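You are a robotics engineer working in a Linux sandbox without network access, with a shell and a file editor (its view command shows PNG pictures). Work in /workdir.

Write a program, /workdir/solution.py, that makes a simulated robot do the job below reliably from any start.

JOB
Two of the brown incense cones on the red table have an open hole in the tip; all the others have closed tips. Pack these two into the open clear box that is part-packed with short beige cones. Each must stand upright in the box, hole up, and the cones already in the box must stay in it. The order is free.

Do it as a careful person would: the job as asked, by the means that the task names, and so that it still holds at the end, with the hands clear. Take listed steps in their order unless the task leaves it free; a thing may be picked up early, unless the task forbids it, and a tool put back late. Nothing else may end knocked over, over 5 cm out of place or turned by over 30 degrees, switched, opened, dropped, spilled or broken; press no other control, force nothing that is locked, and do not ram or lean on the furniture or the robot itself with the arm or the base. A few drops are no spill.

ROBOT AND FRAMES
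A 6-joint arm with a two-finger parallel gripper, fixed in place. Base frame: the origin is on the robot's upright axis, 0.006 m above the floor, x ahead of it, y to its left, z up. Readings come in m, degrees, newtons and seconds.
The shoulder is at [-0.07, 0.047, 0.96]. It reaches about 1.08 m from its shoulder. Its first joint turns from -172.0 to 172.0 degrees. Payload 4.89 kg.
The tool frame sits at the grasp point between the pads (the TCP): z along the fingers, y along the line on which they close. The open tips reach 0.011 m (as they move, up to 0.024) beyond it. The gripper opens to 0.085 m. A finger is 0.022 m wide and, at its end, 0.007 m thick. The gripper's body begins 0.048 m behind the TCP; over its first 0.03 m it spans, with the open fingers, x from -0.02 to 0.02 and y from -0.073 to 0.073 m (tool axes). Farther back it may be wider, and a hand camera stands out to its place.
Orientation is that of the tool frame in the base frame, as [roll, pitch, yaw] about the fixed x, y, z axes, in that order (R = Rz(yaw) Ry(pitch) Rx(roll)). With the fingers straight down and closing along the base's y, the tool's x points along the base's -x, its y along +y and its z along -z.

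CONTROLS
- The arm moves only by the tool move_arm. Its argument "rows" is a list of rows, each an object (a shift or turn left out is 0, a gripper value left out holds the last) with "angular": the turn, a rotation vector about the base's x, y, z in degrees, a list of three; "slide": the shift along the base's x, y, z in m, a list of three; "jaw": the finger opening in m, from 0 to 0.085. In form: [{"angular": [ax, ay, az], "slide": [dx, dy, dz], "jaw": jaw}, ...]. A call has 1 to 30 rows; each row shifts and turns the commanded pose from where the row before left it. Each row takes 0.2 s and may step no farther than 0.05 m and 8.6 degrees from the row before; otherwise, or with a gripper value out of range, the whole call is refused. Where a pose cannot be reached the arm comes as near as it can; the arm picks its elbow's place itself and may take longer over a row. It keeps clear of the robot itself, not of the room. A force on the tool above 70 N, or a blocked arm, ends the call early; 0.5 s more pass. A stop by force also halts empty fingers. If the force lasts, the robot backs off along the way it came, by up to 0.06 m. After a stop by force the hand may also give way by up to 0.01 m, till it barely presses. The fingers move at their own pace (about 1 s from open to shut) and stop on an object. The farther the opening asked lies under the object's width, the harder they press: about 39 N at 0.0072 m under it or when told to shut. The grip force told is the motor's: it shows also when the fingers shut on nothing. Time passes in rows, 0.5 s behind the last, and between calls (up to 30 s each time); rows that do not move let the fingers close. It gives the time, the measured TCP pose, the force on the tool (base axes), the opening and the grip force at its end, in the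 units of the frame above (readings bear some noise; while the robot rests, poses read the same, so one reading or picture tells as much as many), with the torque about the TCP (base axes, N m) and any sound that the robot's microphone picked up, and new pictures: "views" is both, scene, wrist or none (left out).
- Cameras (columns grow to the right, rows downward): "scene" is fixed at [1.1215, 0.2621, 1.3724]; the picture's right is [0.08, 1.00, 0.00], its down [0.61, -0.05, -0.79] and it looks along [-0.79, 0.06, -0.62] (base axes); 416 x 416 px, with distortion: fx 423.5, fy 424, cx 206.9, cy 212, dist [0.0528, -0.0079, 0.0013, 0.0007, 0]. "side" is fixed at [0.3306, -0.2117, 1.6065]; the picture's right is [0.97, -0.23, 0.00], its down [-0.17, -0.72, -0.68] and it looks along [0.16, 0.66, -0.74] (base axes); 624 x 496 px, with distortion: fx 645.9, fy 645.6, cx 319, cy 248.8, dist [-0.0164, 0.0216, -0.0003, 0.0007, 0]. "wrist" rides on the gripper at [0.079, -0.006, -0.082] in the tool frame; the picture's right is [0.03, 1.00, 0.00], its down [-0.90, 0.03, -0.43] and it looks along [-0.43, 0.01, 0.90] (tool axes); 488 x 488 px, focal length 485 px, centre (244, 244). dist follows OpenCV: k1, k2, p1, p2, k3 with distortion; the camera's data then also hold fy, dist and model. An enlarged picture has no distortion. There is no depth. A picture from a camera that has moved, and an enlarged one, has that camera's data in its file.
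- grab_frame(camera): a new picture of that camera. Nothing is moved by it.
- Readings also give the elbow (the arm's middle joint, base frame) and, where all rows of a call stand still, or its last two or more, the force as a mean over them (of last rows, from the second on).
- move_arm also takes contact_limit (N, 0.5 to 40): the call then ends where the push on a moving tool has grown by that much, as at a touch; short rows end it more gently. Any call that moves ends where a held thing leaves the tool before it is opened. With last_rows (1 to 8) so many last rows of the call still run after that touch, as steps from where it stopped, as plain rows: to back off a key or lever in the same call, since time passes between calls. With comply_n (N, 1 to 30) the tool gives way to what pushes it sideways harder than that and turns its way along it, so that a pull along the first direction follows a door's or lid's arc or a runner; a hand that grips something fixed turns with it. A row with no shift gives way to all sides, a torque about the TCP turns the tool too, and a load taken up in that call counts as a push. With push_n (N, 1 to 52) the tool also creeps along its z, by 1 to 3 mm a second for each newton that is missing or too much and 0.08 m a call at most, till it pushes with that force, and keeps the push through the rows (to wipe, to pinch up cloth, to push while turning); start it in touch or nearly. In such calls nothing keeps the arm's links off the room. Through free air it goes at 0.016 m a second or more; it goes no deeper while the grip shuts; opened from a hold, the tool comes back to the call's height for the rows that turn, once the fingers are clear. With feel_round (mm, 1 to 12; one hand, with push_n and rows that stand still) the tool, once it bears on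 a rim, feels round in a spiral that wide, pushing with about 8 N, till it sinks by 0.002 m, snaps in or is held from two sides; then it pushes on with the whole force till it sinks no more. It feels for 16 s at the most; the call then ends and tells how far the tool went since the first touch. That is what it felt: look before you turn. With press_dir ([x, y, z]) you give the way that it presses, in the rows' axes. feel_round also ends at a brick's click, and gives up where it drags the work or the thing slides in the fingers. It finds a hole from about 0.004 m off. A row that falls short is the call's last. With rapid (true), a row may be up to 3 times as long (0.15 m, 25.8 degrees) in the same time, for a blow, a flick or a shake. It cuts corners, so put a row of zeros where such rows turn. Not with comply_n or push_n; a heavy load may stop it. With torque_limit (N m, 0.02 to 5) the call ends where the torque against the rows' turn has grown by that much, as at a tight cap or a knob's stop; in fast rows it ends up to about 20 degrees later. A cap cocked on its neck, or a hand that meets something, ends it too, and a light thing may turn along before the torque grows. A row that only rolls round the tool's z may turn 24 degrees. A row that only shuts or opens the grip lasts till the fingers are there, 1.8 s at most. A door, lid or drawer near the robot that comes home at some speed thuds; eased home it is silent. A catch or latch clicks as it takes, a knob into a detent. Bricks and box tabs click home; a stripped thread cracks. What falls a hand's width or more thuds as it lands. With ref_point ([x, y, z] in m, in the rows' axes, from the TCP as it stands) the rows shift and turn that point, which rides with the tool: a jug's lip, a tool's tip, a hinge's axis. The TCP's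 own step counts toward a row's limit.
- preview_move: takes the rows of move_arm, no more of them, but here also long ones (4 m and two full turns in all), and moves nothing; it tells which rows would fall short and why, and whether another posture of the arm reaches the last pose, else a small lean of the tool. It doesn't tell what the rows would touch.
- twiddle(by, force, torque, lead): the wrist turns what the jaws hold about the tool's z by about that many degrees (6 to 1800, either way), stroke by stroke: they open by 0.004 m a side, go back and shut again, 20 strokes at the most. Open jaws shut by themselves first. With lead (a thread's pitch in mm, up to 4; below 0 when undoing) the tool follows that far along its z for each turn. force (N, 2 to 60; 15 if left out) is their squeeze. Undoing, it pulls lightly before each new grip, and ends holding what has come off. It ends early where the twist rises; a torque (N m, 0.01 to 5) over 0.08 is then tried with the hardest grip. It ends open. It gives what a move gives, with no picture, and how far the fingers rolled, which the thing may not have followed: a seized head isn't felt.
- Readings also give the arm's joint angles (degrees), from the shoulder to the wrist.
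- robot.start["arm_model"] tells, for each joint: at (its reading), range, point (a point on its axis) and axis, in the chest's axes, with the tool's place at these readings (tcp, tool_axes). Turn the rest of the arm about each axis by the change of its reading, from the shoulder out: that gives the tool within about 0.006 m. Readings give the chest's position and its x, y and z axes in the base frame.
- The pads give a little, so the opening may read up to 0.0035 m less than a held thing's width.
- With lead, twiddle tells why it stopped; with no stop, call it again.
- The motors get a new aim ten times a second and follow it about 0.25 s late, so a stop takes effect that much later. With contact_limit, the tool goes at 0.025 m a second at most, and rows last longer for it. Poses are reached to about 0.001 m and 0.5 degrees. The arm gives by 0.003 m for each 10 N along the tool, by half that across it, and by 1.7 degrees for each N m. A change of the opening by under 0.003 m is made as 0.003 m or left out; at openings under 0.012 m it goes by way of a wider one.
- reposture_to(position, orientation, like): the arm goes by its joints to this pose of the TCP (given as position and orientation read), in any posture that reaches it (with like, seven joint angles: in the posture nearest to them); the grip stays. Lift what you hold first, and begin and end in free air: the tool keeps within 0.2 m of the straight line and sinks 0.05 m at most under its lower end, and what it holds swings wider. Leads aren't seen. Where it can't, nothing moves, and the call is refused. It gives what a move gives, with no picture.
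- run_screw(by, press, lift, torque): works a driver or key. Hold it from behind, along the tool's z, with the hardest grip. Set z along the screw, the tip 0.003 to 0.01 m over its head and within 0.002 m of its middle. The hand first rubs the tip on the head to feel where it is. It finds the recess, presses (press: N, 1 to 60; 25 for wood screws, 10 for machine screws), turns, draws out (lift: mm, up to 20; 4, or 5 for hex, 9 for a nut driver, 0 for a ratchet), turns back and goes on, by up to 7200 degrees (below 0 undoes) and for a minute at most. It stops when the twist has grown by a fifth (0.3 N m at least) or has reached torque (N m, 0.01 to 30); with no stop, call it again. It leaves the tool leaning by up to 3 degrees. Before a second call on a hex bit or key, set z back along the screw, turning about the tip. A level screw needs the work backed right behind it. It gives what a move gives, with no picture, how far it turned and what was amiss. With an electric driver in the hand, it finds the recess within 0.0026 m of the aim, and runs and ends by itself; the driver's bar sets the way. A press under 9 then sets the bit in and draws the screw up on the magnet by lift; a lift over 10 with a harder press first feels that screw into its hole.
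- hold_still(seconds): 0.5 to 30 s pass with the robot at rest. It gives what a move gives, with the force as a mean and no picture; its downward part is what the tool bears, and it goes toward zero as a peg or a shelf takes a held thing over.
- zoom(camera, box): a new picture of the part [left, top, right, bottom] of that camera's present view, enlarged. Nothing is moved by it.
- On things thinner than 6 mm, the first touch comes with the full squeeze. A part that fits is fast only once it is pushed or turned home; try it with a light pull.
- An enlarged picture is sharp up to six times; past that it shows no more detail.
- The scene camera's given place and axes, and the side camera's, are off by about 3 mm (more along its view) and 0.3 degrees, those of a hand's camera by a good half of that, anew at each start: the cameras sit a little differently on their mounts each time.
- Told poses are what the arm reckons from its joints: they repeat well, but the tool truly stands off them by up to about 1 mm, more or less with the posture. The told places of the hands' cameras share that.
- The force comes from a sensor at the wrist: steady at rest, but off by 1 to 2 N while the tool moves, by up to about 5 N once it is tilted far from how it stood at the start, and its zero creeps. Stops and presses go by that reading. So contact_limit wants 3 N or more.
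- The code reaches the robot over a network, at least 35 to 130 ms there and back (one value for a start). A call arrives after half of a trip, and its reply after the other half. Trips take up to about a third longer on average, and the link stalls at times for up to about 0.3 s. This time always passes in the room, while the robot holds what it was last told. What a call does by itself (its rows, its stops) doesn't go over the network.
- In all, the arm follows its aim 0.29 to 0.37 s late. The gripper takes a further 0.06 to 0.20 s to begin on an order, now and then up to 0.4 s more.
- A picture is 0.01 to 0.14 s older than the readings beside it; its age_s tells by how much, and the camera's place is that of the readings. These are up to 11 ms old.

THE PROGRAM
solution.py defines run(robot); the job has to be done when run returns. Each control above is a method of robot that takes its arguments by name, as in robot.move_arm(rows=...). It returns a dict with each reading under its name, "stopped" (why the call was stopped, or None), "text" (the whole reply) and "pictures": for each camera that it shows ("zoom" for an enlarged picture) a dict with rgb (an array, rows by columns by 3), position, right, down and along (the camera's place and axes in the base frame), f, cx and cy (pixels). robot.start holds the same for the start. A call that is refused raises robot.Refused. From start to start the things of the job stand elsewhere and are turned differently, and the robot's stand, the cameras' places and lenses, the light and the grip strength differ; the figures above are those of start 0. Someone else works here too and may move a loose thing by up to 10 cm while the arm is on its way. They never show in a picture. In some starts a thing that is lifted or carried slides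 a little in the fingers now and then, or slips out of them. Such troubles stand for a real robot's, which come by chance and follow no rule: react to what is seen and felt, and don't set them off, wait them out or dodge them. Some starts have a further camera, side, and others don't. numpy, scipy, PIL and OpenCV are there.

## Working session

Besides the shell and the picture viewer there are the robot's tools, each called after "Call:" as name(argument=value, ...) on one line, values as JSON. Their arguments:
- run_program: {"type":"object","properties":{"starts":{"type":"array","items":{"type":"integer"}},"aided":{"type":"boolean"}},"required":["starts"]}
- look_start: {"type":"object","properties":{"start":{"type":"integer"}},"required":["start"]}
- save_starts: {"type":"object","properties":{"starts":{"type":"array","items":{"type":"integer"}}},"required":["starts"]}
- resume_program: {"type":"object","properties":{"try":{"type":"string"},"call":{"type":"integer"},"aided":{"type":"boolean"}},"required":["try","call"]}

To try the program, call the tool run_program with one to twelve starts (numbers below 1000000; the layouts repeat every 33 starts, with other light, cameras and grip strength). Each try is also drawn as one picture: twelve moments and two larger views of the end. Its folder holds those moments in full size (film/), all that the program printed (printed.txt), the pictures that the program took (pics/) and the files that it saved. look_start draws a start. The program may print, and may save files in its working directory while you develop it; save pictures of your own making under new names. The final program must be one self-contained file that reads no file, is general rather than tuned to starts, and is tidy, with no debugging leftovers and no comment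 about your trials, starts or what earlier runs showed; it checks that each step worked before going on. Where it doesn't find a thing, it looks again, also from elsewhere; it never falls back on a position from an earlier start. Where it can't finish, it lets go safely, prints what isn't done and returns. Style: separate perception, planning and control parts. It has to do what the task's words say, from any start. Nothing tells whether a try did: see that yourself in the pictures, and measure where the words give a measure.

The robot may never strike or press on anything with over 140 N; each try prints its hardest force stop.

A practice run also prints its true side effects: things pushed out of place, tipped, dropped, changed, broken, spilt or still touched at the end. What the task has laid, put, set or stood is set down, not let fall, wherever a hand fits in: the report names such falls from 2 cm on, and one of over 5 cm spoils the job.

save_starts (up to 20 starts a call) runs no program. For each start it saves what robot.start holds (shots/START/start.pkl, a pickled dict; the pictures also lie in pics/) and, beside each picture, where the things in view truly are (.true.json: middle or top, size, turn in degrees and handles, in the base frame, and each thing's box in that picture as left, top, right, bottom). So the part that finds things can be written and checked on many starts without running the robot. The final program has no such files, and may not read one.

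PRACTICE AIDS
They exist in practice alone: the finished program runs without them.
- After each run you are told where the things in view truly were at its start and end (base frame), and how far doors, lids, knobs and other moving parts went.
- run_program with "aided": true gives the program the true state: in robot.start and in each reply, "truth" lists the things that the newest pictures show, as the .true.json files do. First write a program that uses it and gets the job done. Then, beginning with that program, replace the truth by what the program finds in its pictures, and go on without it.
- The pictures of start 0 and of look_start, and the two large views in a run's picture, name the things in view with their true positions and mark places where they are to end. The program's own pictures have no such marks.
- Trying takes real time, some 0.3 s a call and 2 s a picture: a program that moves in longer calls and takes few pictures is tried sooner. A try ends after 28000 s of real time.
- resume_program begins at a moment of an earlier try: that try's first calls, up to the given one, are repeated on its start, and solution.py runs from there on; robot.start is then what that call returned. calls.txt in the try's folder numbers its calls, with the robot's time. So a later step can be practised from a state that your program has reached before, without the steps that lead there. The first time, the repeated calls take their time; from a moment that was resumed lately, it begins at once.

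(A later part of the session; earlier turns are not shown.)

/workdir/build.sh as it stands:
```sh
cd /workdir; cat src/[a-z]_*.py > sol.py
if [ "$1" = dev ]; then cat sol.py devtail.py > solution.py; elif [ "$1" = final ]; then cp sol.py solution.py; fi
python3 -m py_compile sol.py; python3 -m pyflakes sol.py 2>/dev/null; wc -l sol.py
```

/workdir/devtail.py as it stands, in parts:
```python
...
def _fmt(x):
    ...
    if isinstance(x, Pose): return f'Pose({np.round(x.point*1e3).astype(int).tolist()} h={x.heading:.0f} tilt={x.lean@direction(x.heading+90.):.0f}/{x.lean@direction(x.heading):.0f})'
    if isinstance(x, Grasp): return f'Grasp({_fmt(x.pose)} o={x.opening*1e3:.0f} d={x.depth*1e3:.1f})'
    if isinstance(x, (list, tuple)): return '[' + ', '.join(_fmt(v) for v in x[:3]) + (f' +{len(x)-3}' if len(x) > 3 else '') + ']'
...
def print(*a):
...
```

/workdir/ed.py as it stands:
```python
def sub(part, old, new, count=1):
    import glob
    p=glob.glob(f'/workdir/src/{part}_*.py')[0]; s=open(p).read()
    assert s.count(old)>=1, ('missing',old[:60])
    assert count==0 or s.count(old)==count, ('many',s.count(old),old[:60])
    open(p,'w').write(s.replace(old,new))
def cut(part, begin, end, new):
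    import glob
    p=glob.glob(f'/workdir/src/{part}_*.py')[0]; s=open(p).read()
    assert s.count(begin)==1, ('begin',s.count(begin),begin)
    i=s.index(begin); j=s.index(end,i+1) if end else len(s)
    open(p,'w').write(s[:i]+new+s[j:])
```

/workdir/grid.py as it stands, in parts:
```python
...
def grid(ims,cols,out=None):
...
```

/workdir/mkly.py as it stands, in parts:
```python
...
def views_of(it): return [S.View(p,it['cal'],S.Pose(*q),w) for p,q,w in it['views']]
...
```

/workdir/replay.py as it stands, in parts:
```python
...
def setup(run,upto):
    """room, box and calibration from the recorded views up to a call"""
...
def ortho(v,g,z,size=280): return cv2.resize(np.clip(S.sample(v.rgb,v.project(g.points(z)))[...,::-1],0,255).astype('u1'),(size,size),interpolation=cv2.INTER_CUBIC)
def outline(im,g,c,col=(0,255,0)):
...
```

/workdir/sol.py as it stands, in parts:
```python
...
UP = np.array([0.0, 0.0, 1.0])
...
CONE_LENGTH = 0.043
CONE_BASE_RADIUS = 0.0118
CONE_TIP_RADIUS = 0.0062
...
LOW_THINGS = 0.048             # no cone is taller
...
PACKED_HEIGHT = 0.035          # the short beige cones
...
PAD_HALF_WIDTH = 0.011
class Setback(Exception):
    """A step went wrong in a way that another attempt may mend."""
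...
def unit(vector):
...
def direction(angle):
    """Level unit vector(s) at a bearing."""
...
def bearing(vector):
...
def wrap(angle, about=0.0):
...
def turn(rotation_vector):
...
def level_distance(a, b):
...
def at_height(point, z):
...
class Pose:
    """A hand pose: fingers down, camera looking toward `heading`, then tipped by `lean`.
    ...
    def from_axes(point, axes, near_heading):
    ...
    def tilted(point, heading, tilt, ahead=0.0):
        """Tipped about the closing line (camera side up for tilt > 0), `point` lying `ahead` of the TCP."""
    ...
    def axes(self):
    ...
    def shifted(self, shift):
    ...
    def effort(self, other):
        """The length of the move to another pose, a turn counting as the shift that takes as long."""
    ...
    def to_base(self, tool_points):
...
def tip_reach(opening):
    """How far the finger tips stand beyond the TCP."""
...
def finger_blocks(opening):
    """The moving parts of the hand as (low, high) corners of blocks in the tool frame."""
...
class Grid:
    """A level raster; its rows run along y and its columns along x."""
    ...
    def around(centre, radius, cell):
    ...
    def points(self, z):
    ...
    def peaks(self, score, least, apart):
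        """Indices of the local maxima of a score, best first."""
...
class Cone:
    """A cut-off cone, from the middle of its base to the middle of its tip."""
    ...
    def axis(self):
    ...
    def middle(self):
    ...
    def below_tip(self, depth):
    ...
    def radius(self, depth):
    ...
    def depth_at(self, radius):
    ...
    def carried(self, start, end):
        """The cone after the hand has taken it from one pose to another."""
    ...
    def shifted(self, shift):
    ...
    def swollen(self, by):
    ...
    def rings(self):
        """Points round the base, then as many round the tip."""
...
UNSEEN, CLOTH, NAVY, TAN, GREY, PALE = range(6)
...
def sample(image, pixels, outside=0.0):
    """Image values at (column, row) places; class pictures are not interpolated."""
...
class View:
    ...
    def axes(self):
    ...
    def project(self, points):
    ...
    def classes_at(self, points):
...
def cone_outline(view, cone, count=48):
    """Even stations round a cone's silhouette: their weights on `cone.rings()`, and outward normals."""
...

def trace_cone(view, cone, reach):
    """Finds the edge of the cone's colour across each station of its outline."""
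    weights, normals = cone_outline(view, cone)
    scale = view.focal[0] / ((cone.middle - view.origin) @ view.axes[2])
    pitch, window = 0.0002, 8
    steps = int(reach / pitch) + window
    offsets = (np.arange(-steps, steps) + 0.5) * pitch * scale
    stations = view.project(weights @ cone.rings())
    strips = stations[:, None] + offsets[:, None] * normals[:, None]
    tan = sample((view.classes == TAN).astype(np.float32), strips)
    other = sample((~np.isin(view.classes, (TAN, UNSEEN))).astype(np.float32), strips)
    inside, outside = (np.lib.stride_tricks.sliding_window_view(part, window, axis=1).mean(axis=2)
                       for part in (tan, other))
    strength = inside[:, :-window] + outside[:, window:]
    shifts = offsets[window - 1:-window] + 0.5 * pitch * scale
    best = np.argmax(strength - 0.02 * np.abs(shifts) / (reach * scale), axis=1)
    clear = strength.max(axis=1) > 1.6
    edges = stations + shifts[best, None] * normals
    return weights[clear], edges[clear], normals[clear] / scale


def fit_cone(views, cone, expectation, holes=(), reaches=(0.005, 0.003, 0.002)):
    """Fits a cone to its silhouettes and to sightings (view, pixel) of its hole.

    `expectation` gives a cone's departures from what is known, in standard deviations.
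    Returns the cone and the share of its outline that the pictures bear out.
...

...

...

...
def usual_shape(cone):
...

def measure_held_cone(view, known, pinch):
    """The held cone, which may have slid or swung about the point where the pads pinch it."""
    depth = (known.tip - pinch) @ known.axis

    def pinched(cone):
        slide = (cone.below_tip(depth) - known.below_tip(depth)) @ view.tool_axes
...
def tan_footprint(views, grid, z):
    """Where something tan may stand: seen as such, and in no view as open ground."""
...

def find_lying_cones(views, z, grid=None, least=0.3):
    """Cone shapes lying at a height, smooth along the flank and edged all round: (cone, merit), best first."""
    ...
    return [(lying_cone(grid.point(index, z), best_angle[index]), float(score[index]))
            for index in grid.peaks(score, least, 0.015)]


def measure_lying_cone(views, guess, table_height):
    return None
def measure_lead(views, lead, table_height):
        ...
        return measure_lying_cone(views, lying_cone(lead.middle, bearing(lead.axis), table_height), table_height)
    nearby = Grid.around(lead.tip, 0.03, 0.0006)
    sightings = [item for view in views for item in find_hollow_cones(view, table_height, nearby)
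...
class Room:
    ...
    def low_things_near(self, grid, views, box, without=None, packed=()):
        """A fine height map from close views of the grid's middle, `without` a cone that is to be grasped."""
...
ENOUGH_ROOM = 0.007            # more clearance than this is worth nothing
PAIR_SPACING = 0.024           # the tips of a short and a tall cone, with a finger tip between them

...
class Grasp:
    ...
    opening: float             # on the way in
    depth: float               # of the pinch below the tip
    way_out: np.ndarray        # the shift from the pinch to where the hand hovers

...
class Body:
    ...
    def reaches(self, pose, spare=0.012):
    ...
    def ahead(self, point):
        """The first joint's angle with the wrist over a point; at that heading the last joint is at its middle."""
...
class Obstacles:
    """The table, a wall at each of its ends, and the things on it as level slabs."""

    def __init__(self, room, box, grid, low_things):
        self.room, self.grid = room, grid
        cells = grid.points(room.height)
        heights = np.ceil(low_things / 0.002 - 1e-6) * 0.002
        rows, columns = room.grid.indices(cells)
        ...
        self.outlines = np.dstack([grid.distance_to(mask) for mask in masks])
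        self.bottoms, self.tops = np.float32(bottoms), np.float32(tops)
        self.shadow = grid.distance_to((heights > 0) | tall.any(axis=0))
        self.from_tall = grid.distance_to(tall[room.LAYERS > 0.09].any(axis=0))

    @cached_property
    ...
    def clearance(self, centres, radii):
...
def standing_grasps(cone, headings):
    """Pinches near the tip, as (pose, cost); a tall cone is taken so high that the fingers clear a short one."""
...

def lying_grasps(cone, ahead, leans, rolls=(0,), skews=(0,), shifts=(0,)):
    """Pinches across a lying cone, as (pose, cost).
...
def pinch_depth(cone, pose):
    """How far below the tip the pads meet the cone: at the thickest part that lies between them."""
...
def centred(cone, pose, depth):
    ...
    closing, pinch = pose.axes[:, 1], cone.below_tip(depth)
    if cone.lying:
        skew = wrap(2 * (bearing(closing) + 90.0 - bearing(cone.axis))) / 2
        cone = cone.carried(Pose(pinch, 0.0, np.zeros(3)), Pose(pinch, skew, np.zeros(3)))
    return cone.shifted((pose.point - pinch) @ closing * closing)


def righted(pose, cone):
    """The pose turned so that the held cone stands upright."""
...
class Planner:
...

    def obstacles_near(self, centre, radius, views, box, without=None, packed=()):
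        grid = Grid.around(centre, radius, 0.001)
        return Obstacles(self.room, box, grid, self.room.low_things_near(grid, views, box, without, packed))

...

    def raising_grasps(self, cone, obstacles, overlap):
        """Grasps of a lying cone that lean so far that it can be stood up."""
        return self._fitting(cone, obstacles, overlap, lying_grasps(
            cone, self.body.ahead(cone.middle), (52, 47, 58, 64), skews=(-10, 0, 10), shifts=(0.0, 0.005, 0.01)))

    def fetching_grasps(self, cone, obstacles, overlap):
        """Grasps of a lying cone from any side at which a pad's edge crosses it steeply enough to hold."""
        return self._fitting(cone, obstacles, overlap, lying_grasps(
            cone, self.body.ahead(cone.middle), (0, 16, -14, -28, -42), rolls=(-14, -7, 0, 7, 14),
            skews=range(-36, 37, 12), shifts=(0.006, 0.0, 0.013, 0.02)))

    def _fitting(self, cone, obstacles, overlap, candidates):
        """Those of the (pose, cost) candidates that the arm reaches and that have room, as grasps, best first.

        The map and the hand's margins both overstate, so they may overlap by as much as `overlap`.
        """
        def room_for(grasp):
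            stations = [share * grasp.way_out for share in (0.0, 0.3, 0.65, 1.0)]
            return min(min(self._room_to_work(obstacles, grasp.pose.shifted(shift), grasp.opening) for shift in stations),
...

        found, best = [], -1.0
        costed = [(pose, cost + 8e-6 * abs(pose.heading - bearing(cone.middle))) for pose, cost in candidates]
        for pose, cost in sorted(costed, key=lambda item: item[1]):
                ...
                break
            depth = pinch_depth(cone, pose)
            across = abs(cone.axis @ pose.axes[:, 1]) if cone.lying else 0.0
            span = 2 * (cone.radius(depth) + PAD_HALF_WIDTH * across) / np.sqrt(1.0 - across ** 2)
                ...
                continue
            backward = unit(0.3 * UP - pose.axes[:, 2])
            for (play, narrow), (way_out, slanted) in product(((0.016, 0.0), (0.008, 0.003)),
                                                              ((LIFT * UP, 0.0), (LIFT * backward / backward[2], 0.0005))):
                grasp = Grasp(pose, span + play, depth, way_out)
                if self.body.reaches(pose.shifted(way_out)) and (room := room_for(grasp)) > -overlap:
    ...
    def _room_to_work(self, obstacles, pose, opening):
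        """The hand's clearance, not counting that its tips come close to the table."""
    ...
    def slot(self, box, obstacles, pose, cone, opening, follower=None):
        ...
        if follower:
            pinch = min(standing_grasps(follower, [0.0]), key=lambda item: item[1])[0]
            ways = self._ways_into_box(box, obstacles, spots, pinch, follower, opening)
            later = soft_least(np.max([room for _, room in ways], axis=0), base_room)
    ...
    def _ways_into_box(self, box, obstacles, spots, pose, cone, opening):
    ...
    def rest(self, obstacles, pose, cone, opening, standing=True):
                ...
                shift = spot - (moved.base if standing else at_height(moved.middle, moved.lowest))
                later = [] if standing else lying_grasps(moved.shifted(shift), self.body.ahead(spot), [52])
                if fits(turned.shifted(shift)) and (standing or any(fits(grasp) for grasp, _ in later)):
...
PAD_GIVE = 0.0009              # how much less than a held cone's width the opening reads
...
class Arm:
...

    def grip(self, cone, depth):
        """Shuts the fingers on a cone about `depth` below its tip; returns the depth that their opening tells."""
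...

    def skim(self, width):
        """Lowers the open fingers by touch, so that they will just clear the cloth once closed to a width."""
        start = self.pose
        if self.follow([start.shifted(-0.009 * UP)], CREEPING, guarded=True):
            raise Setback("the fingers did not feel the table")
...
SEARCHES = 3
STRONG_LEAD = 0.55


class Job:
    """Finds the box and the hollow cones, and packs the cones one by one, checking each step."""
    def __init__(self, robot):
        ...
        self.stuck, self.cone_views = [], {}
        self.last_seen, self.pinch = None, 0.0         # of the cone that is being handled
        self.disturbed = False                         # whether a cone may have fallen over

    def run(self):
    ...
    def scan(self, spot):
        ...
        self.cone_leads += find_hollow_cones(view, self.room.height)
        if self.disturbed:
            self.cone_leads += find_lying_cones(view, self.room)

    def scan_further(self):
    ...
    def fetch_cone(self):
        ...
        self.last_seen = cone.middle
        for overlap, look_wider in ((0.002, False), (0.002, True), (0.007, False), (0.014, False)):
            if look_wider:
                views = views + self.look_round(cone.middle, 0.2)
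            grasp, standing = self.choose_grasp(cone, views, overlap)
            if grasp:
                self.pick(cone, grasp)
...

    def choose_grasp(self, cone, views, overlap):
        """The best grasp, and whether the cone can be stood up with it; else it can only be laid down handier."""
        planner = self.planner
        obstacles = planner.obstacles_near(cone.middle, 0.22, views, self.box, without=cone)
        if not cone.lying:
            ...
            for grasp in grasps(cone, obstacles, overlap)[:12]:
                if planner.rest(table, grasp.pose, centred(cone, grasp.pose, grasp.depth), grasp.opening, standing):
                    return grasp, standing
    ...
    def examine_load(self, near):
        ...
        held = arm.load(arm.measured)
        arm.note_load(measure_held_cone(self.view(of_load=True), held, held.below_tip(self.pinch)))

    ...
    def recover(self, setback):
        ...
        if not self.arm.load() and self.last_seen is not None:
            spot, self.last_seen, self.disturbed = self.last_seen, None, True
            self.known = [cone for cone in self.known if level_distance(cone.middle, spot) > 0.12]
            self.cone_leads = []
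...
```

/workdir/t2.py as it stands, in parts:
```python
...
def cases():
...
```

View /workdir/my/g.png

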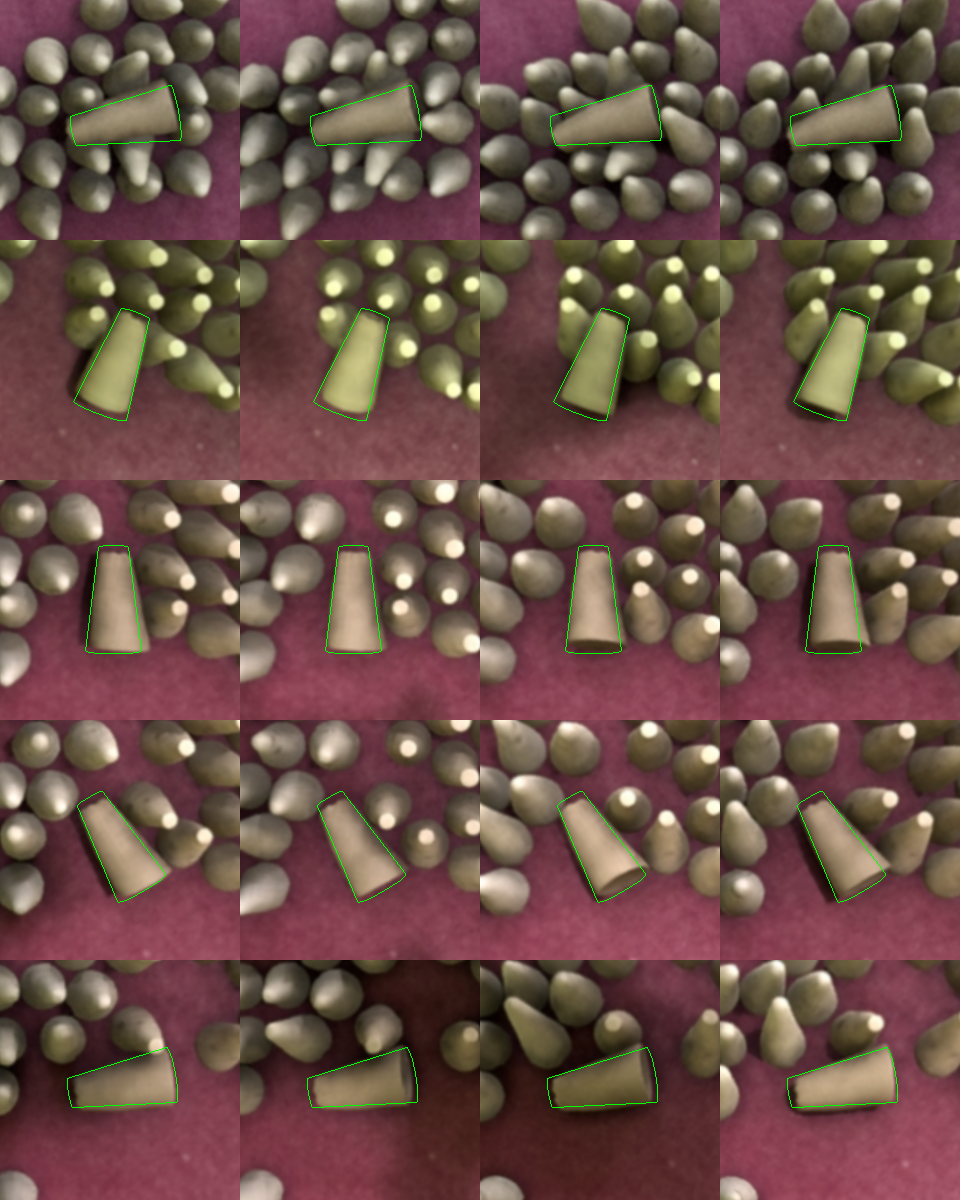

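```bash
cd /workdir && cat > e1.py <<'EOF'
from ed import *
cut('b','def trace_cone(','def fit_cone(','''def trace_cone(view, cone, reach):
    """Finds the edge of the cone's colour across each station of its outline.

    A fallen cone may touch others of its colour; there a step in brightness serves instead.
    """
    weights, normals = cone_outline(view, cone)
    scale = view.focal[0] / ((cone.middle - view.origin) @ view.axes[2])
    pitch, window = 0.0002, 8
    steps = int(reach / pitch) + window
    offsets = (np.arange(-steps, steps) + 0.5) * pitch * scale
    stations = view.project(weights @ cone.rings())
    strips = stations[:, None] + offsets[:, None] * normals[:, None]
    tan, other, light = (
        np.lib.stride_tricks.sliding_window_view(sample(np.float32(image), strips), window, axis=1).mean(axis=2)
        for image in (view.classes == TAN, ~np.isin(view.classes, (TAN, UNSEEN)), view.shade))
    darkening = np.tanh((light[:, :-window] - light[:, window:]) / 0.15) * tan[:, window:]
    strength = tan[:, :-window] + other[:, window:] + (0.85 * np.maximum(darkening, 0.0) if cone.lying else 0.0)
    shifts = offsets[window - 1:-window] + 0.5 * pitch * scale
    best = np.argmax(strength - 0.02 * np.abs(shifts) / (reach * scale), axis=1)
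    clear = strength.max(axis=1) > 1.6
    edges = stations + shifts[best, None] * normals
    return weights[clear], edges[clear], normals[clear] / scale


''')
cut('b','def measure_lying_cone(','    nearby = Grid.around(lead.tip','''def measure_lying_cone(views, lead, table_height):
    """The cone that lies near a lead, on the cloth or on other cones, if it has a hollow cone's shape; else None."""
    def lying(cone):
        sunk = min(cone.lowest - table_height, 0.0)
        return np.r_[usual_shape(cone), sunk / 0.0005, (cone.axis[2] - guess.axis[2]) / 0.1]

    nearby = Grid.around(lead.middle, 0.06, 0.0015)
    found = [item for rise in np.arange(0.009, LOW_THINGS, 0.006)
             for item in find_lying_cones(views, table_height + rise, nearby)
             if level_distance(item[0].middle, lead.middle) < 0.035]
    if not found:
        return None
    guess, merit = max(found, key=lambda item: item[1])
    cone, support = fit_cone(views, guess, lying, reaches=(0.004, 0.003, 0.002))
    return cone, support, merit, guess


def measure_lead(views, lead, table_height):
    """The hollow cone that close views show at about a lead's place, or None."""
    if lead.lying:
        return measure_lying_cone(views, lead, table_height)
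''')
EOF
python3 e1.py; sh build.sh; cat > t3.py <<'EOF'
from t2 import *
def f(it):
    V=views_of(it); r=S.measure_lying_cone(V,S.Cone(it['lead'][0],it['lead'][0]+it['lead'][1]),it['height'])
    if not r: return f"{it['run'][1:]:12s}{it['n']:4d} none",None
    c,sup,m,g0=r; e=np.round((c.middle-it['t'])*1e3).astype(int) if it['t'] is not None else 'FALSE '+str(np.round(c.middle[:2],2).tolist())
    g=S.Grid.around(c.middle,.035,.0004)
    return f"{it['run'][1:]:12s}{it['n']:4d} m{m:.2f} s{sup:.2f} r{c.base_radius*1e3:.1f}/{c.tip_radius*1e3:.1f} L{c.length*1e3:.1f} low{(c.lowest-it['height'])*1e3:.1f} sl{c.slant:.0f} {e}",outline(ortho(V[1],g,c.middle[2],125),g,c)
with Pool(2) as p: R=p.map(f,cases())
print('\n'.join(r[0] for r in R))
ims=[r[1] for r in R if r[1] is not None]; ims+=[ims[0]*0]*(-len(ims)%8)
cv2.imwrite('my/g.png',np.vstack([np.hstack(ims[i:i+8]) for i in range(0,len(ims),8)]))
EOF
python3 t3.py
```

```text
1852 sol.py
10_start10    49 m0.90 s0.91 r12.1/6.2 L44.7 low0.1 sl96 [0 0 1]
11_start10    30 m1.00 s0.94 r12.1/7.5 L39.5 low-0.7 sl101 [-1  0  3]
11_start20    38 m0.94 s0.97 r12.0/6.7 L38.5 low0.7 sl97 [ 0 -1 -1]
14_start10    75 m1.07 s1.00 r12.0/6.4 L44.7 low-0.2 sl97 [-1  0  0]
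14_start10    90 m1.02 s0.99 r12.1/6.6 L44.8 low-0.2 sl97 [-1  0  0]
14_start10   106 m0.98 s0.98 r12.1/6.7 L45.2 low-0.4 sl96 [0 0 0]
14_start10   124 m1.04 s0.99 r12.2/6.5 L44.4 low-0.5 sl96 [0 0 0]
14_start10   152 none
14_start10   156 m0.40 s0.65 r10.8/3.4 L44.0 low-0.7 sl100 FALSE [0.76, 0.44]
14_start10   160 m0.57 s0.64 r11.8/5.4 L33.2 low-0.0 sl103 FALSE [0.9, 0.32]
14_start10   164 none
14_start10   168 none
14_start10   172 none
14_start26    70 m1.04 s0.92 r12.1/7.1 L40.0 low0.0 sl96 [-2 -1  0]
14_start26    86 m0.98 s0.96 r12.4/6.5 L44.4 low-0.3 sl98 [-1  1  0]
14_start8     34 m1.06 s0.94 r12.3/7.3 L38.6 low-0.6 sl95 [1 0 0]
14_start8     50 m1.10 s0.95 r12.0/6.9 L38.7 low-0.6 sl96 [-3 -2 -1]
14_start8     65 m1.07 s0.97 r12.0/7.0 L38.6 low-0.2 sl94 [-2  0  0]
14_start8     84 m1.03 s0.96 r12.1/7.0 L38.4 low-0.3 sl95 [0 0 0]
18_start10    72 m0.86 s0.87 r11.8/6.3 L44.3 low0.5 sl97 [0 0 1]
18_start10    93 m1.03 s1.00 r12.0/6.4 L44.7 low-0.2 sl99 [0 1 1]
18_start10   110 m1.02 s0.99 r12.0/6.3 L45.0 low-0.3 sl97 [-1  0  0]
18_start20    43 m1.01 s0.92 r12.2/6.6 L38.8 low0.2 sl102 [-2 -1  2]
18_start20    59 m1.10 s0.94 r12.1/6.9 L38.1 low-0.7 sl93 [ 0  2 -1]
18_start20    98 m1.01 s0.95 r12.4/7.1 L38.2 low0.2 sl97 [3 0 1]
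18_start20   118 m1.00 s0.95 r12.3/6.9 L38.0 low-0.4 sl97 [-1  3  0]
18_start20   156 m1.03 s0.95 r12.1/6.9 L38.1 low0.7 sl97 [-1  0 -1]
18_start20   175 m1.02 s0.96 r12.2/7.4 L38.1 low-0.5 sl94 [ 0  1 -1]
18_start20   191 m1.03 s0.94 r12.0/7.4 L38.1 low-0.7 sl93 [ 1  1 -2]
18_start20   207 m1.05 s0.94 r12.7/7.1 L38.7 low-0.3 sl98 [-2  1  2]
18_start20   245 m1.05 s0.97 r11.9/6.8 L38.3 low-0.6 sl93 [ 1  0 -1]
18_start26    70 none
18_start26    74 m0.83 s0.86 r11.2/5.3 L45.7 low17.5 sl96 [0 0 3]
18_start26    78 m0.85 s0.87 r11.6/5.1 L45.1 low14.2 sl90 [0 0 3]
18_start8     44 m1.01 s0.93 r12.2/7.3 L38.5 low-0.4 sl94 [ 0  0 -1]
18_start8     78 m1.02 s0.97 r12.1/7.2 L38.3 low0.2 sl95 [ 1 -1 -1]
18_start8     93 m0.95 s0.93 r12.4/6.4 L39.1 low-0.0 sl101 [-2 -2  1]
18_start8    112 m1.11 s0.94 r12.4/6.9 L38.5 low-0.1 sl99 [-2  1  1]
19_start22    32 m1.13 s0.94 r12.1/7.0 L39.2 low-0.4 sl95 [ 1 -1 -1]
19_start22    53 m1.14 s0.95 r12.1/6.8 L38.9 low-0.4 sl94 [ 1  1 -1]
19_start23    48 m1.03 s0.99 r11.9/6.1 L44.6 low0.5 sl97 [-1  1  0]
19_start23    67 m0.98 s0.99 r12.0/6.2 L44.4 low0.3 sl97 [-1  2 -1]
19_start29    49 none
19_start29    53 m1.10 s0.91 r12.6/6.4 L39.3 low4.7 sl91 [-1  0  3]
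19_start29    78 m0.53 s0.21 r12.8/7.1 L41.4 low37.2 sl104 FALSE [1.07, 0.35]
19_start29    82 m0.55 s0.18 r11.8/6.2 L43.2 low18.1 sl88 FALSE [1.02, 0.15]
19_start29   111 none
19_start29   140 none
19_start29   145 m0.35 s0.77 r11.2/4.7 L40.3 low-0.3 sl100 FALSE [0.87, 0.25]
19_start29   225 m0.80 s0.94 r11.7/6.1 L35.1 low-0.5 sl99 FALSE [0.99, 0.5]
19_start29   236 none
19_start29   244 m0.53 s0.07 r11.9/6.1 L42.5 low3.2 sl96 FALSE [0.97, 0.17]
19_start29   248 m0.51 s0.66 r13.6/5.3 L48.7 low-0.5 sl101 FALSE [0.82, 0.46]
19_start29   252 m1.07 s0.94 r12.6/6.4 L39.2 low2.4 sl89 [0 0 2]
19_start29   276 m0.99 s0.95 r12.3/6.8 L39.2 low-0.7 sl101 [ 1 -1  2]
19_start29   287 m1.02 s0.93 r12.4/6.9 L39.3 low-0.9 sl99 [ 0 -1  1]
19_start29   306 m1.05 s0.98 r12.5/7.2 L38.8 low-0.8 sl101 [ 1 -1  2]
19_start3     42 m1.13 s0.96 r12.0/7.0 L38.8 low-0.7 sl95 [ 2  0 -2]
19_start3     57 m1.04 s0.95 r12.4/7.0 L38.5 low-0.1 sl97 [-2  0 -1]
19_start3    108 m0.99 s0.94 r12.5/7.0 L38.5 low-0.1 sl98 [-1  2 -1]
19_start3    176 m0.91 s0.92 r12.5/7.3 L38.7 low-0.6 sl95 [ 0  2 -1]
19_start3    195 m1.04 s0.94 r12.3/7.3 L38.8 low-0.4 sl95 [ 1  2 -1]
19_start3    230 m1.06 s0.97 r12.1/7.0 L38.8 low-0.5 sl94 [ 1  0 -2]
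19_start3    249 m1.04 s0.95 r12.2/6.7 L38.8 low-0.5 sl95 [ 2  1 -2]
```

```bash
cd /workdir && python3 gl.py 019_start3 019_start29 018_start20 | cut -c1-170; ls runs/019_start3 | head -20
```

```text
019_start3
  #33 [505,710,790]t0 lean4 F33 w 18.1 0.0 LOST #34 at [0,0,68] row 6: -> [454,715,781]t94
  #49 [454,715,781]t94 lean26 F33 w 21.9 21.9 0.0 LOST #51 at [47,-95,108] row 16 -> [520,623,780]t97
  #100 [518,623,780]t97 lean13 F32 w 34.0 released
  #168 [514,627,780]t97 lean14 F33 w 38.1 released
  #187 [506,632,780]t95 lean26 F33 w 36.5 released
  #222 [497,643,780]t95 lean0 F32 w 34.0 released
  #237 [500,658,781]t94 lean18 F33 w 22.4 22.4 21.9 21.9 21.9 21.9 released
  #257 [432,482,781]t94 lean52 F33 w 18.9 18.9 18.1 18.1 18.1 18.1 18.1 released
  #275 [573,337,790]t0 lean0 F33 w 16.7 15.9 15.9 15.9 15.9 15.9 released
  #292 [300,686,793]t0 lean0 F33 w 14.9 14.9 0.0 LOST #294 at [303,-334,68] row 19 -> [531,376,793]t0
  #305 [531,376,793]t0 lean0 F33 w 14.0 14.0 14.0 14.0 14.0 14.0 released
019_start29
  #32 [496,808,772]t0 lean24 F42 w 16.0 14.4 0.0 LOST #34 at [17,-140,68] row 7: -> [553,702,766]t84
  #122 [552,704,766]t87 lean16 F42 w 32.0 released
  #263 [552,706,766]t87 lean14 F42 w 20.3 20.3 20.3 20.3 20.3 20.3 20.3 released
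  #294 [452,495,760]t103 lean0 F42 w 22.0 22.0 22.0 22.0 22.0 22.0 released
  #313 [570,416,760]t103 lean52 F42 w 21.2 0.0 LOST #314 at [-6,-6,68] row 6: -> [587,442,772]t0
  #327 [587,442,772]t0 lean48 F42 w 16.0 16.0 15.7 15.7 15.7 15.7 released
  #344 [602,397,772]t0 lean0 F42 w 16.7 16.7 16.4 16.4 16.4 16.4 released
  #361 [324,623,775]t0 lean0 F42 w 14.0 14.0 14.0 14.0 14.0 14.0 14.0 released
018_start20
  #34 [173,625,786]t0 lean0 F29 w 16.8 0.0 LOST #35 at [0,-1,55] row 5: -> [200,598,774]t100
  #50 [200,598,774]t100 lean52 F29 w 18.4 0.0 LOST #51 at [0,1,57] row 5: -> [236,610,777]t93
  #66 [236,610,777]t93 lean52 F30 w 18.8 18.8 18.8 18.8 0.0 LOST #70 at [33,-49,81] row 3: -> [269,516,786]t0
  #85 [269,516,786]t0 lean0 F29 w 17.2 0.0 LOST #86 at [0,0,49] row 5: -> [264,552,775]t97
  #105 [264,552,775]t97 lean0 F30 w 20.0 20.0 18.4 18.4 18.4 18.4 18.4 released
  #125 [478,396,775]t97 lean52 F30 w 19.6 19.6 19.6 19.6 19.6 0.0 LOST #130 at [-247,215,49] row 7: -> [231,570,786]t0
  #143 [231,570,786]t0 lean0 F30 w 17.2 0.0 LOST #144 at [0,0,64] row 6: -> [263,543,777]t93
  #163 [263,543,777]t93 lean0 F30 w 20.0 20.0 20.0 19.6 19.6 19.6 released
  #182 [173,665,777]t93 lean52 F29 w 19.6 0.0 LOST #183 at [-1,-1,59] row 6: -> [164,664,777]t93
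  #198 [164,664,777]t93 lean52 F29 w 20.0 0.0 LOST #199 at [-3,-2,64] row 6: -> [129,677,773]t102
  #214 [129,677,773]t102 lean52 F30 w 18.4 18.4 18.4 18.4 18.4 18.4 18.4 released
  #232 [285,570,786]t0 lean0 F30 w 17.6 0.0 LOST #233 at [1,0,58] row 6: -> [245,564,777]t93
  #252 [245,564,777]t93 lean52 F29 w 18.8 0.0 LOST #253 at [1,0,68] row 6: -> None
calls.txt
film
film.png
log.txt
pics
printed.txt
rec.pkl
solution.py
```

View /workdir/my/g.png

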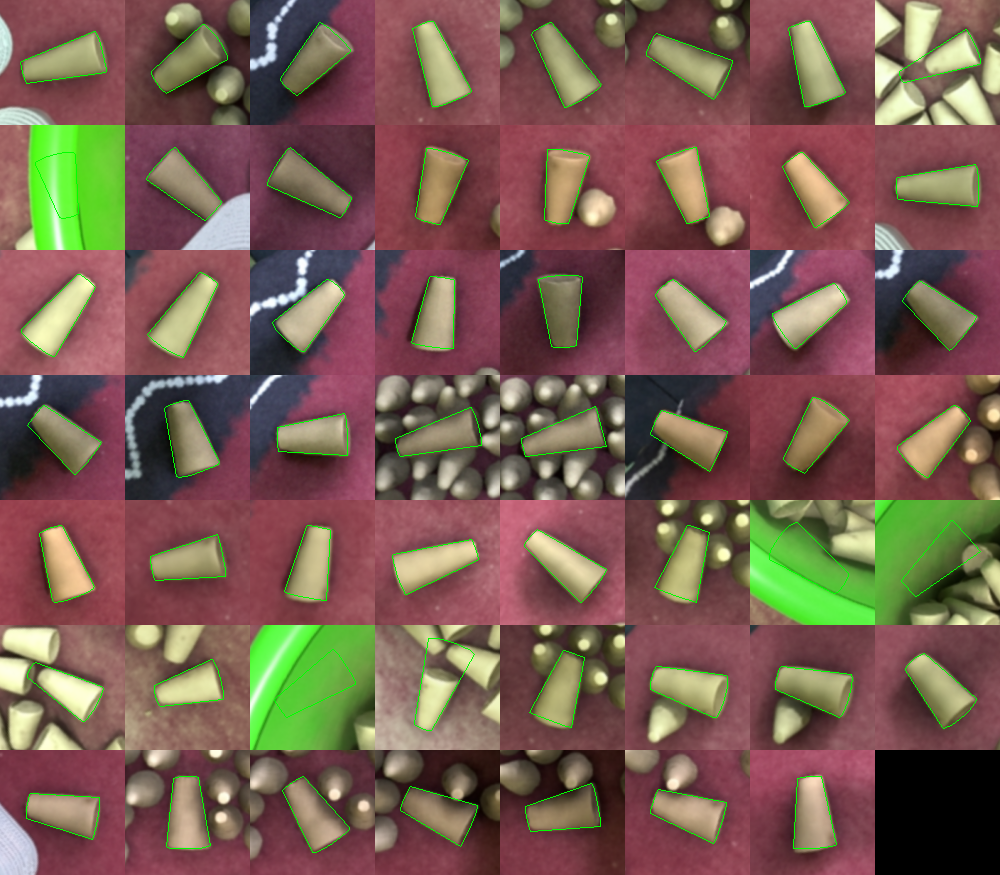

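```bash
cd /workdir && cat > e1.py <<'EOF'
from ed import *
sub('b','''def find_lying_cones(views, z, grid=None, least=0.3):''','''def find_lying_cones(views, z, grid=None):''')
sub('b','''for index in grid.peaks(score, least, 0.015)]''','''for index in grid.peaks(score, 0.68, 0.015)]''')
sub('b','''    guess, merit = max(found, key=lambda item: item[1])
    cone, support = fit_cone(views, guess, lying, reaches=(0.004, 0.003, 0.002))
    return cone, support, merit, guess
''','''    guess = max(found, key=lambda item: item[1])[0]
    cone, support = fit_cone(views, guess, lying, reaches=(0.004, 0.003, 0.002))
    blunt = cone.tip_radius > 0.75 * CONE_TIP_RADIUS and cone.base_radius > 0.9 * CONE_BASE_RADIUS
    sized = PACKED_HEIGHT + 0.0013 < cone.length < CONE_LENGTH + 0.007
    return replace(cone, plumb=cone.axis) if support > 0.7 and blunt and sized else None
''')

# planning
cut('c','def lying_grasps(','def righted(','''def tip_height(pose, width):
    """The height of the finger tips' lowest corner, with the fingers closed to a width."""
    corners = product((-PAD_HALF_WIDTH, PAD_HALF_WIDTH), (-width / 2 - 0.007, width / 2 + 0.007), [tip_reach(width)])
    return float(pose.to_base(np.array(list(corners)))[:, 2].min())


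def kept_above(pose, width, ground):
    return pose.shifted(max(ground + SKIMMING - tip_height(pose, width), 0.0) * UP)


def crosswise_grasps(cone, ground, ahead, leans, rolls=(0,), skews=(0,), shifts=(0,)):
    """Pinches across a lying cone, as (pose, cost).

    The hand leans toward the tip, is rolled about the axis and skewed to it, and is shifted from the middle to the tip.
    """
    along = unit(at_height(cone.axis, 0.0))
    for lean, roll, skew, way in product(leans, rolls, skews, (1.0, -1.0)):
        heading = wrap(bearing(way * along) + skew, ahead)
        axes = turn(roll * along) @ Pose.tilted(cone.middle, heading, way * lean).axes
        pose = Pose.from_axes(cone.middle - 0.006 * UP - tip_reach(0.02) * axes[:, 2], axes, heading)
        cost = 0.00004 * abs(lean - leans[0]) + 0.0002 * abs(roll) + 0.00012 * abs(skew)
        for shift in shifts:
            yield kept_above(pose.shifted(shift * cone.axis), 0.02, ground), cost + 0.08 * abs(shift - shifts[0])


def endwise_grasps(cone, ground, ahead):
    """Pinches of a lying cone by its base and its tip, as (pose, cost)."""
    for side, tilt, shift in product((90.0, -90.0), (-12.0, 0.0, 12.0), np.linspace(-0.007, 0.007, 5)):
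        heading = wrap(bearing(cone.axis) + side, ahead)
        pose = Pose.tilted(cone.middle + shift * direction(heading) - 0.007 * UP, heading, tilt, tip_reach(cone.length))
        yield kept_above(pose, cone.length, ground), 0.001 + 0.0001 * abs(tilt) + 0.2 * abs(shift)


def endwise(cone, pose):
    return abs(cone.axis @ pose.axes[:, 1]) > 0.8


def bite(cone, pose):
    """The stretch of the cone's axis that lies between the pads, as depths below the tip."""
    depths = np.arange(0.0, cone.length, 0.0005)
    local = (cone.below_tip(depths[:, None]) - pose.point) @ pose.axes
    between = depths[(np.abs(local[:, 0]) <= PAD_HALF_WIDTH) & (local[:, 2] <= tip_reach(0.02))]
    return float(between.min(initial=cone.length)), float(between.max(initial=0.0))


def pinch(cone, pose):
    """How far below the tip the pads hold the cone, which is at the thickest part between them, and its width there."""
    if endwise(cone, pose):
        return cone.length / 2, cone.length
    depth = bite(cone, pose)[1]
    return depth, 2 * cone.radius(depth)


def span(cone, pose):
    """The opening at which closing fingers first touch the cone; None if they would not get enough of it."""
    if endwise(cone, pose):
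        return float(np.ptp(cone.rings() @ pose.axes[:, 1]))
    near, far = bite(cone, pose)
    askew = abs(cone.axis @ pose.axes[:, 1]) if cone.lying else 0.0
    if far < 0.008 or far - near < 0.004 + cone.radius(far) * askew:
        return None
    return 2 * (cone.radius(far) + PAD_HALF_WIDTH * askew) / np.sqrt(1.0 - askew ** 2)


def centred(cone, pose):
    """The cone as closing fingers leave it: midway between them and, if it lies, swung into line."""
    closing, pivot = pose.axes[:, 1], cone.below_tip(pinch(cone, pose)[0])
    if cone.lying:
        skew = wrap(4 * (bearing(closing) - bearing(cone.axis))) / 4
        cone = cone.carried(Pose(pivot, 0.0, np.zeros(3)), Pose(pivot, skew, np.zeros(3)))
    return cone.shifted((pose.point - pivot) @ closing * closing)


''')
sub('c','''    depth: float               # of the pinch below the tip
''','')
sub('c','''PAIR_SPACING = 0.024 ''','''SKIMMING = 0.003               # finger tips come no nearer to the table, except by touch
PAIR_SPACING = 0.024 ''')
cut('c','    def raising_grasps(','    def _fitting(','''    def raising_grasps(self, cone, obstacles, overlap):
        """Grasps of a lying cone that lean so far that it can be stood up."""
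        return self._fitting(cone, obstacles, overlap, crosswise_grasps(
            cone, self.room.height, self.body.ahead(cone.middle), (52, 47, 58, 64),
            skews=(-10, 0, 10), shifts=(0.0, 0.005, 0.01)))

    def fetching_grasps(self, cone, obstacles, overlap):
        """Grasps of a lying cone by any part of it that is free."""
        place, half = (cone, self.room.height, self.body.ahead(cone.middle)), cone.length / 2
        crosswise = crosswise_grasps(*place, (0, 16, -14, -28, -42), rolls=range(-14, 15, 7), skews=range(-24, 25, 12),
                                     shifts=(0.004, 0.012, half, half + 0.003, -0.004, -0.012, -half, -half - 0.006))
        return self._fitting(cone, obstacles, overlap, [*crosswise, *endwise_grasps(*place)])

''')
cut('c','            depth = pinch_depth(cone, pose)\n','            backward = unit(','''            first_touch = span(cone, pose)
            if not first_touch or not self.body.reaches(pose) or not can_close(pose, first_touch):
                continue
            if any(level_distance(pose.point, bad.point) < 0.005 and pose.effort(bad) < 0.055 for bad in self.shunned):
                continue
''')
sub('c','Grasp(pose, span + play, depth, way_out)','Grasp(pose, first_touch + play, way_out)')
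sub('c','''        def room_for(grasp):
''','''        def can_close(pose, first_touch):
            return (all(self._room_to_work(obstacles, pose, width) > -overlap for width in (first_touch, pinch(cone, pose)[1]))
                    and obstacles.clearance(centred(cone, pose).rings(), 0.0) > hemmed_in - overlap)

        def room_for(grasp):
''')
sub('c','''        found, best = [], -1.0
''','''        hemmed_in = min(obstacles.clearance(cone.rings(), 0.0), 0.0)
        found, best = [], -1.0
''')
sub('c','''            pinch = min(standing_grasps(follower, [0.0]), key=lambda item: item[1])[0]
            ways = self._ways_into_box(box, obstacles, spots, pinch, follower, opening)''','''            plain_grasp = min(standing_grasps(follower, [0.0]), key=lambda item: item[1])[0]
            ways = self._ways_into_box(box, obstacles, spots, plain_grasp, follower, opening)''')
sub('c','lying_grasps(moved.shifted(shift), self.body.ahead(spot), [52])','crosswise_grasps(moved.shifted(shift), room.height, self.body.ahead(spot), [52])')
sub('c','''    """The table, a wall at each of its ends, and the things on it as level slabs."""

    def __init__(self, room, box, grid, low_things):''','''    """The table, a wall at each of its ends, and the things on it as level slabs.

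    The map overstates the tall things; `leeway` is how much is taken off them.
    """

    def __init__(self, room, box, grid, low_things, leeway=0.0):''')
sub('c','''        self.bottoms, self.tops = np.float32(bottoms), np.float32(tops)
''','''        self.bottoms, self.tops = np.float32(bottoms), np.float32(tops)
        self.outlines[..., -len(tall):] += leeway
        self.tops[-len(tall):] -= leeway / 3
''')
sub('c','''    def obstacles_near(self, centre, radius, views, box, without=None, packed=()):''','''    def obstacles_near(self, centre, radius, views, box, without=None, packed=(), leeway=0.0):''')
sub('c','''self.room.low_things_near(grid, views, box, without, packed))''','''self.room.low_things_near(grid, views, box, without, packed), leeway)''')

# control
cut('d','    def grip(self','    def skim(','''    def grip(self, cone):
        """Shuts the fingers on a cone; returns how far below its tip they hold it, as their opening tells."""
        depth, width = pinch(cone, self.measured)
        held = centred(cone, self.measured)
        self._insist([], jaw=0.0)
        if not self._gripping() or self.opening > max(width, 2 * cone.base_radius) + 0.003:
            raise Setback("the fingers did not close on the cone")
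        slide = 0.0 if endwise(cone, self.pose) else depth - cone.depth_at((self.opening + PAD_GIVE) / 2)
        slide -= np.clip(slide, -0.003, 0.003)
        self.note_load(held.shifted(-slide * held.axis))
        return depth - slide

''')
sub('d','start.shifted(-0.009 * UP)','start.shifted(-0.012 * UP)')
sub('b','def measure_held_cone(view, known, pinch):','def measure_held_cone(view, known, depth):')
sub('b','''    """The held cone, which may have slid or swung about the point where the pads pinch it."""
    depth = (known.tip - pinch) @ known.axis

''','''    """The held cone, which may have slid or swung about the pinch, `depth` below its tip."""
''')

# job
sub('e','held, held.below_tip(self.pinch)))','held, self.pinch_depth))')
sub('e','''        self.last_seen, self.pinch = None, 0.0         # of the cone that is being handled
        self.disturbed = False                         # whether a cone may have fallen over
''','''        self.last_seen, self.pinch_depth = None, 0.0   # of the cone that is being handled
        self.mishaps, self.strewn = [], []             # where cones got lost, and what lay about before that
''')
sub('e','''        if self.disturbed:
            self.cone_leads += find_lying_cones(view, self.room)
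''','''        for cone, merit in self.lying_in(view) if self.mishaps else []:
            if all(level_distance(cone.middle, other.middle) > 0.008 for other in self.strewn):
                rolled = min(level_distance(cone.middle, place) for place in self.mishaps)
                self.cone_leads.append((cone, merit * np.exp(-rolled / 0.3)))

    def lying_in(self, view):
        return find_lying_cones([view], self.room.height + CONE_BASE_RADIUS)
''')
sub('e','''            spot, self.last_seen, self.disturbed = self.last_seen, None, True
''','''            if not self.mishaps:
                self.strewn = [cone for view in self.room.views for cone, _ in self.lying_in(view)]
            spot, self.last_seen = self.last_seen, None
            self.mishaps.append(spot)
''')
sub('e','''        for overlap, look_wider in ((0.002, False), (0.002, True), (0.007, False), (0.014, False)):
            if look_wider:
                views = views + self.look_round(cone.middle, 0.2)
            grasp, standing = self.choose_grasp(cone, views, overlap)
''','''        for rung, (overlap, leeway) in enumerate(BOLDNESS):
            if rung == 1:
                views = views + self.look_round(cone.middle, 0.2)
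            grasp, standing = self.choose_grasp(cone, views, overlap, leeway)
''')
sub('e','''STRONG_LEAD = 0.55
''','''STRONG_LEAD = 0.55
# How far the hand may seem to overlap anything, and tall things on top of that; more is allowed only where needed.
BOLDNESS = ((0.001, 0.0), (0.002, 0.0), (0.002, 0.006), (0.003, 0.011), (0.006, 0.008), (0.012, 0.002))
''')
sub('e','def choose_grasp(self, cone, views, overlap):','def choose_grasp(self, cone, views, overlap, leeway):')
sub('e','self.box, without=cone)','self.box, without=cone, leeway=leeway)')
sub('e','centred(cone, grasp.pose, grasp.depth)','centred(cone, grasp.pose)')
sub('e','''        if cone.lying:
            arm.skim(2 * cone.radius(grasp.depth))
        depth = pinch_depth(cone, arm.measured)
        self.pinch = arm.grip(centred(cone, arm.measured, depth), depth)
''','''        width = pinch(cone, pose)[1]
        if tip_height(pose, width) < self.room.height + SKIMMING + 0.0005:
            arm.skim(width)
        self.pinch_depth = arm.grip(cone)
''')
EOF
python3 e1.py; sed -i 's/ o={x.opening\*1e3:.0f} d={x.depth\*1e3:.1f})/ o={x.opening*1e3:.0f})/' devtail.py; sh build.sh
cat > t4.py <<'EOF'
from t2 import *
want=[('018_start26',74),('019_start29',53),('019_start3',57),('019_start3',195),('011_start10',30),('018_start20',43),('014_start8',50)]
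rows=[]
for it in cases():
    if (it['run'],it['n']) not in want: continue
    V=views_of(it); c=S.measure_lying_cone(V,S.Cone(it['lead'][0],it['lead'][0]+it['lead'][1]),it['height'])
    g=S.Grid.around(c.middle,.05,.001); z=it['height']+.004
    cl=np.array([v.classes_at(g.points(z)) for v in V])
    a=S.tan_footprint(V,g,z)
    b=(cl==S.TAN).any(0)&~np.isin(cl,(S.CLOTH,S.NAVY)).any(0)
    d=~np.isin(cl,(S.CLOTH,S.NAVY)).any(0)
    up=lambda m: cv2.resize(np.dstack([m.astype('u1')*200]*3),(140,140),interpolation=0)
    rows.append(np.vstack([outline(ortho(V[1],g,z,140),g,c),cv2.resize(PAL[cl[1]],(140,140),interpolation=0)]+[outline(up(m),g,c,(0,0,255)) for m in (a,b,d)]))
cv2.imwrite('my/g.png',np.hstack(rows))
EOF
python3 t4.py
```

```text
1914 sol.py
```

View /workdir/my/g.png

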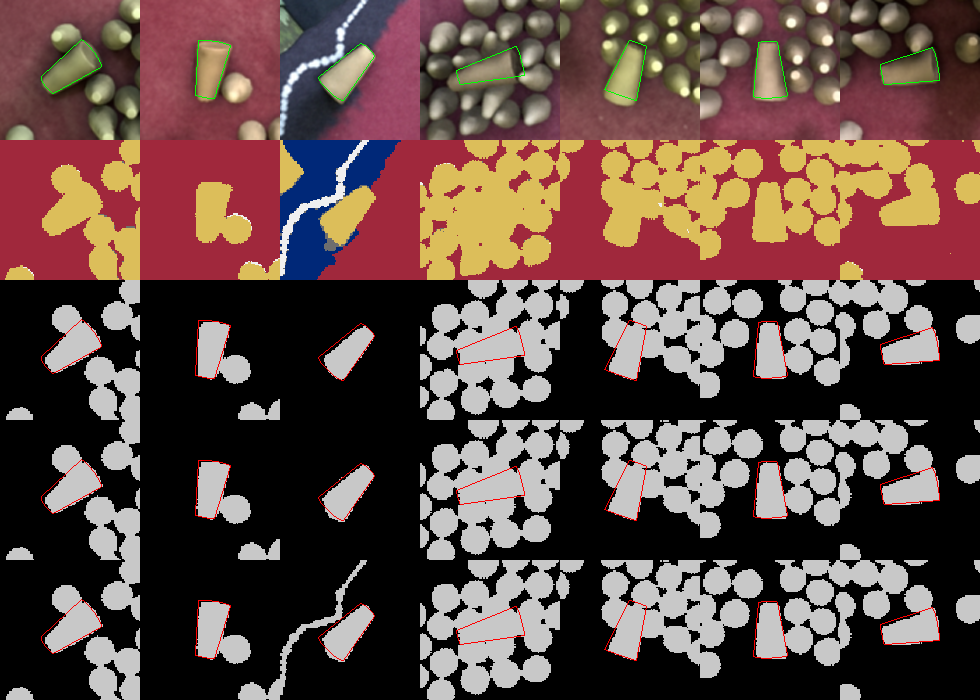

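```bash
cd /workdir && python3 -c "
from ed import *
sub('b','without.swollen(0.004)','without.swollen(0.0007)')" && sh build.sh && cat > t5.py <<'EOF'
from t2 import *
import sys,types
want=[('018_start26',74),('019_start29',53),('019_start3',42),('019_start3',57),('019_start3',108),('019_start3',195),('011_start10',30),('014_start10',90),('014_start8',50),('010_start10',49),('014_start26',70),('019_start29',276)]
def show(v,c,gr,H):
    g=S.Grid.around(c.middle,.06,.0005); im=outline(ortho(v,g,H+.02,300),g,c)
    if gr:
        for lo,hi in S.finger_blocks(gr.opening)[:4]:
            P=gr.pose.to_base(np.array(list(S.product(*zip(lo,hi))))); cv2.polylines(im,[cv2.convexHull(((P[:,:2]-g.low)*2500).astype('i4'))],True,(255,255,0),1)
            cv2.polylines(im,[cv2.convexHull(((P[1::2,:2]-g.low)*2500).astype('i4'))],True,(0,255,255),1)
    return im
def f(it):
    st,rec,VV,box,room,P=setup(it['run'],it['n'])
    V=views_of(it); c=S.measure_lying_cone(V,S.Cone(it['lead'][0],it['lead'][0]+it['lead'][1]),it['height'])
    job=types.SimpleNamespace(planner=P,box=box); t=time.process_time()
    for b in S.BOLDNESS:
        gr,standing=S.Job.choose_grasp(job,c,V,*b)
        if gr: break
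    s=f"{it['run']} {it['n']} {b} {time.process_time()-t:.0f}s "
    if gr: s+=f"stand={standing} lean{np.linalg.norm(gr.pose.lean):.0f} open{gr.opening*1e3:.0f} bite{np.array(S.bite(c,gr.pose))*1e3} tips{(S.tip_height(gr.pose,S.pinch(c,gr.pose)[1])-room.height)*1e3:.1f}"
    return s,show(V[1],c,gr,room.height)
if __name__=='__main__':
    with Pool(2) as p: R=p.map(f,[i for i in cases() if (i['run'],i['n']) in want])
    print('\n'.join(r[0] for r in R)); ims=[r[1] for r in R]; ims+=[ims[0]*0]*(-len(ims)%4)
    cv2.imwrite('my/g.png',np.vstack([np.hstack(ims[i:i+4]) for i in range(0,len(ims),4)]))
EOF
python3 t5.py
```

```text
1914 sol.py
010_start10 49 (0.001, 0.0) 1s stand=False lean20 open41 bite[31.  44.5] tips2.8
011_start10 30 (0.001, 0.0) 2s stand=False lean7 open33 bite[0. 8.] tips3.2
014_start10 90 (0.001, 0.0) 2s stand=False lean7 open41 bite[40.  44.5] tips4.5
014_start26 70 (0.001, 0.0) 1s stand=False lean34 open35 bite[20.5 27.5] tips2.9
014_start8 50 (0.001, 0.0) 2s stand=False lean0 open57 bite[ 0.  38.5] tips3.0
018_start26 74 (0.006, 0.008) 7s stand=True lean47 open26 bite[ 3. 29.] tips12.1
019_start29 53 (0.001, 0.0) 2s stand=False lean0 open41 bite[34.5 39. ] tips11.6
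019_start29 276 (0.001, 0.0) 2s stand=False lean0 open41 bite[34.5 39. ] tips9.0
019_start3 42 (0.001, 0.0) 2s stand=False lean31 open40 bite[34.  38.5] tips2.8
019_start3 57 (0.006, 0.008) 7s stand=False lean14 open46 bite[28. 38.] tips4.0
019_start3 108 (0.006, 0.008) 6s stand=False lean14 open38 bite[ 0. 12.] tips3.0
019_start3 195 (0.001, 0.0) 2s stand=False lean12 open49 bite[ 0.  38.5] tips3.0
```

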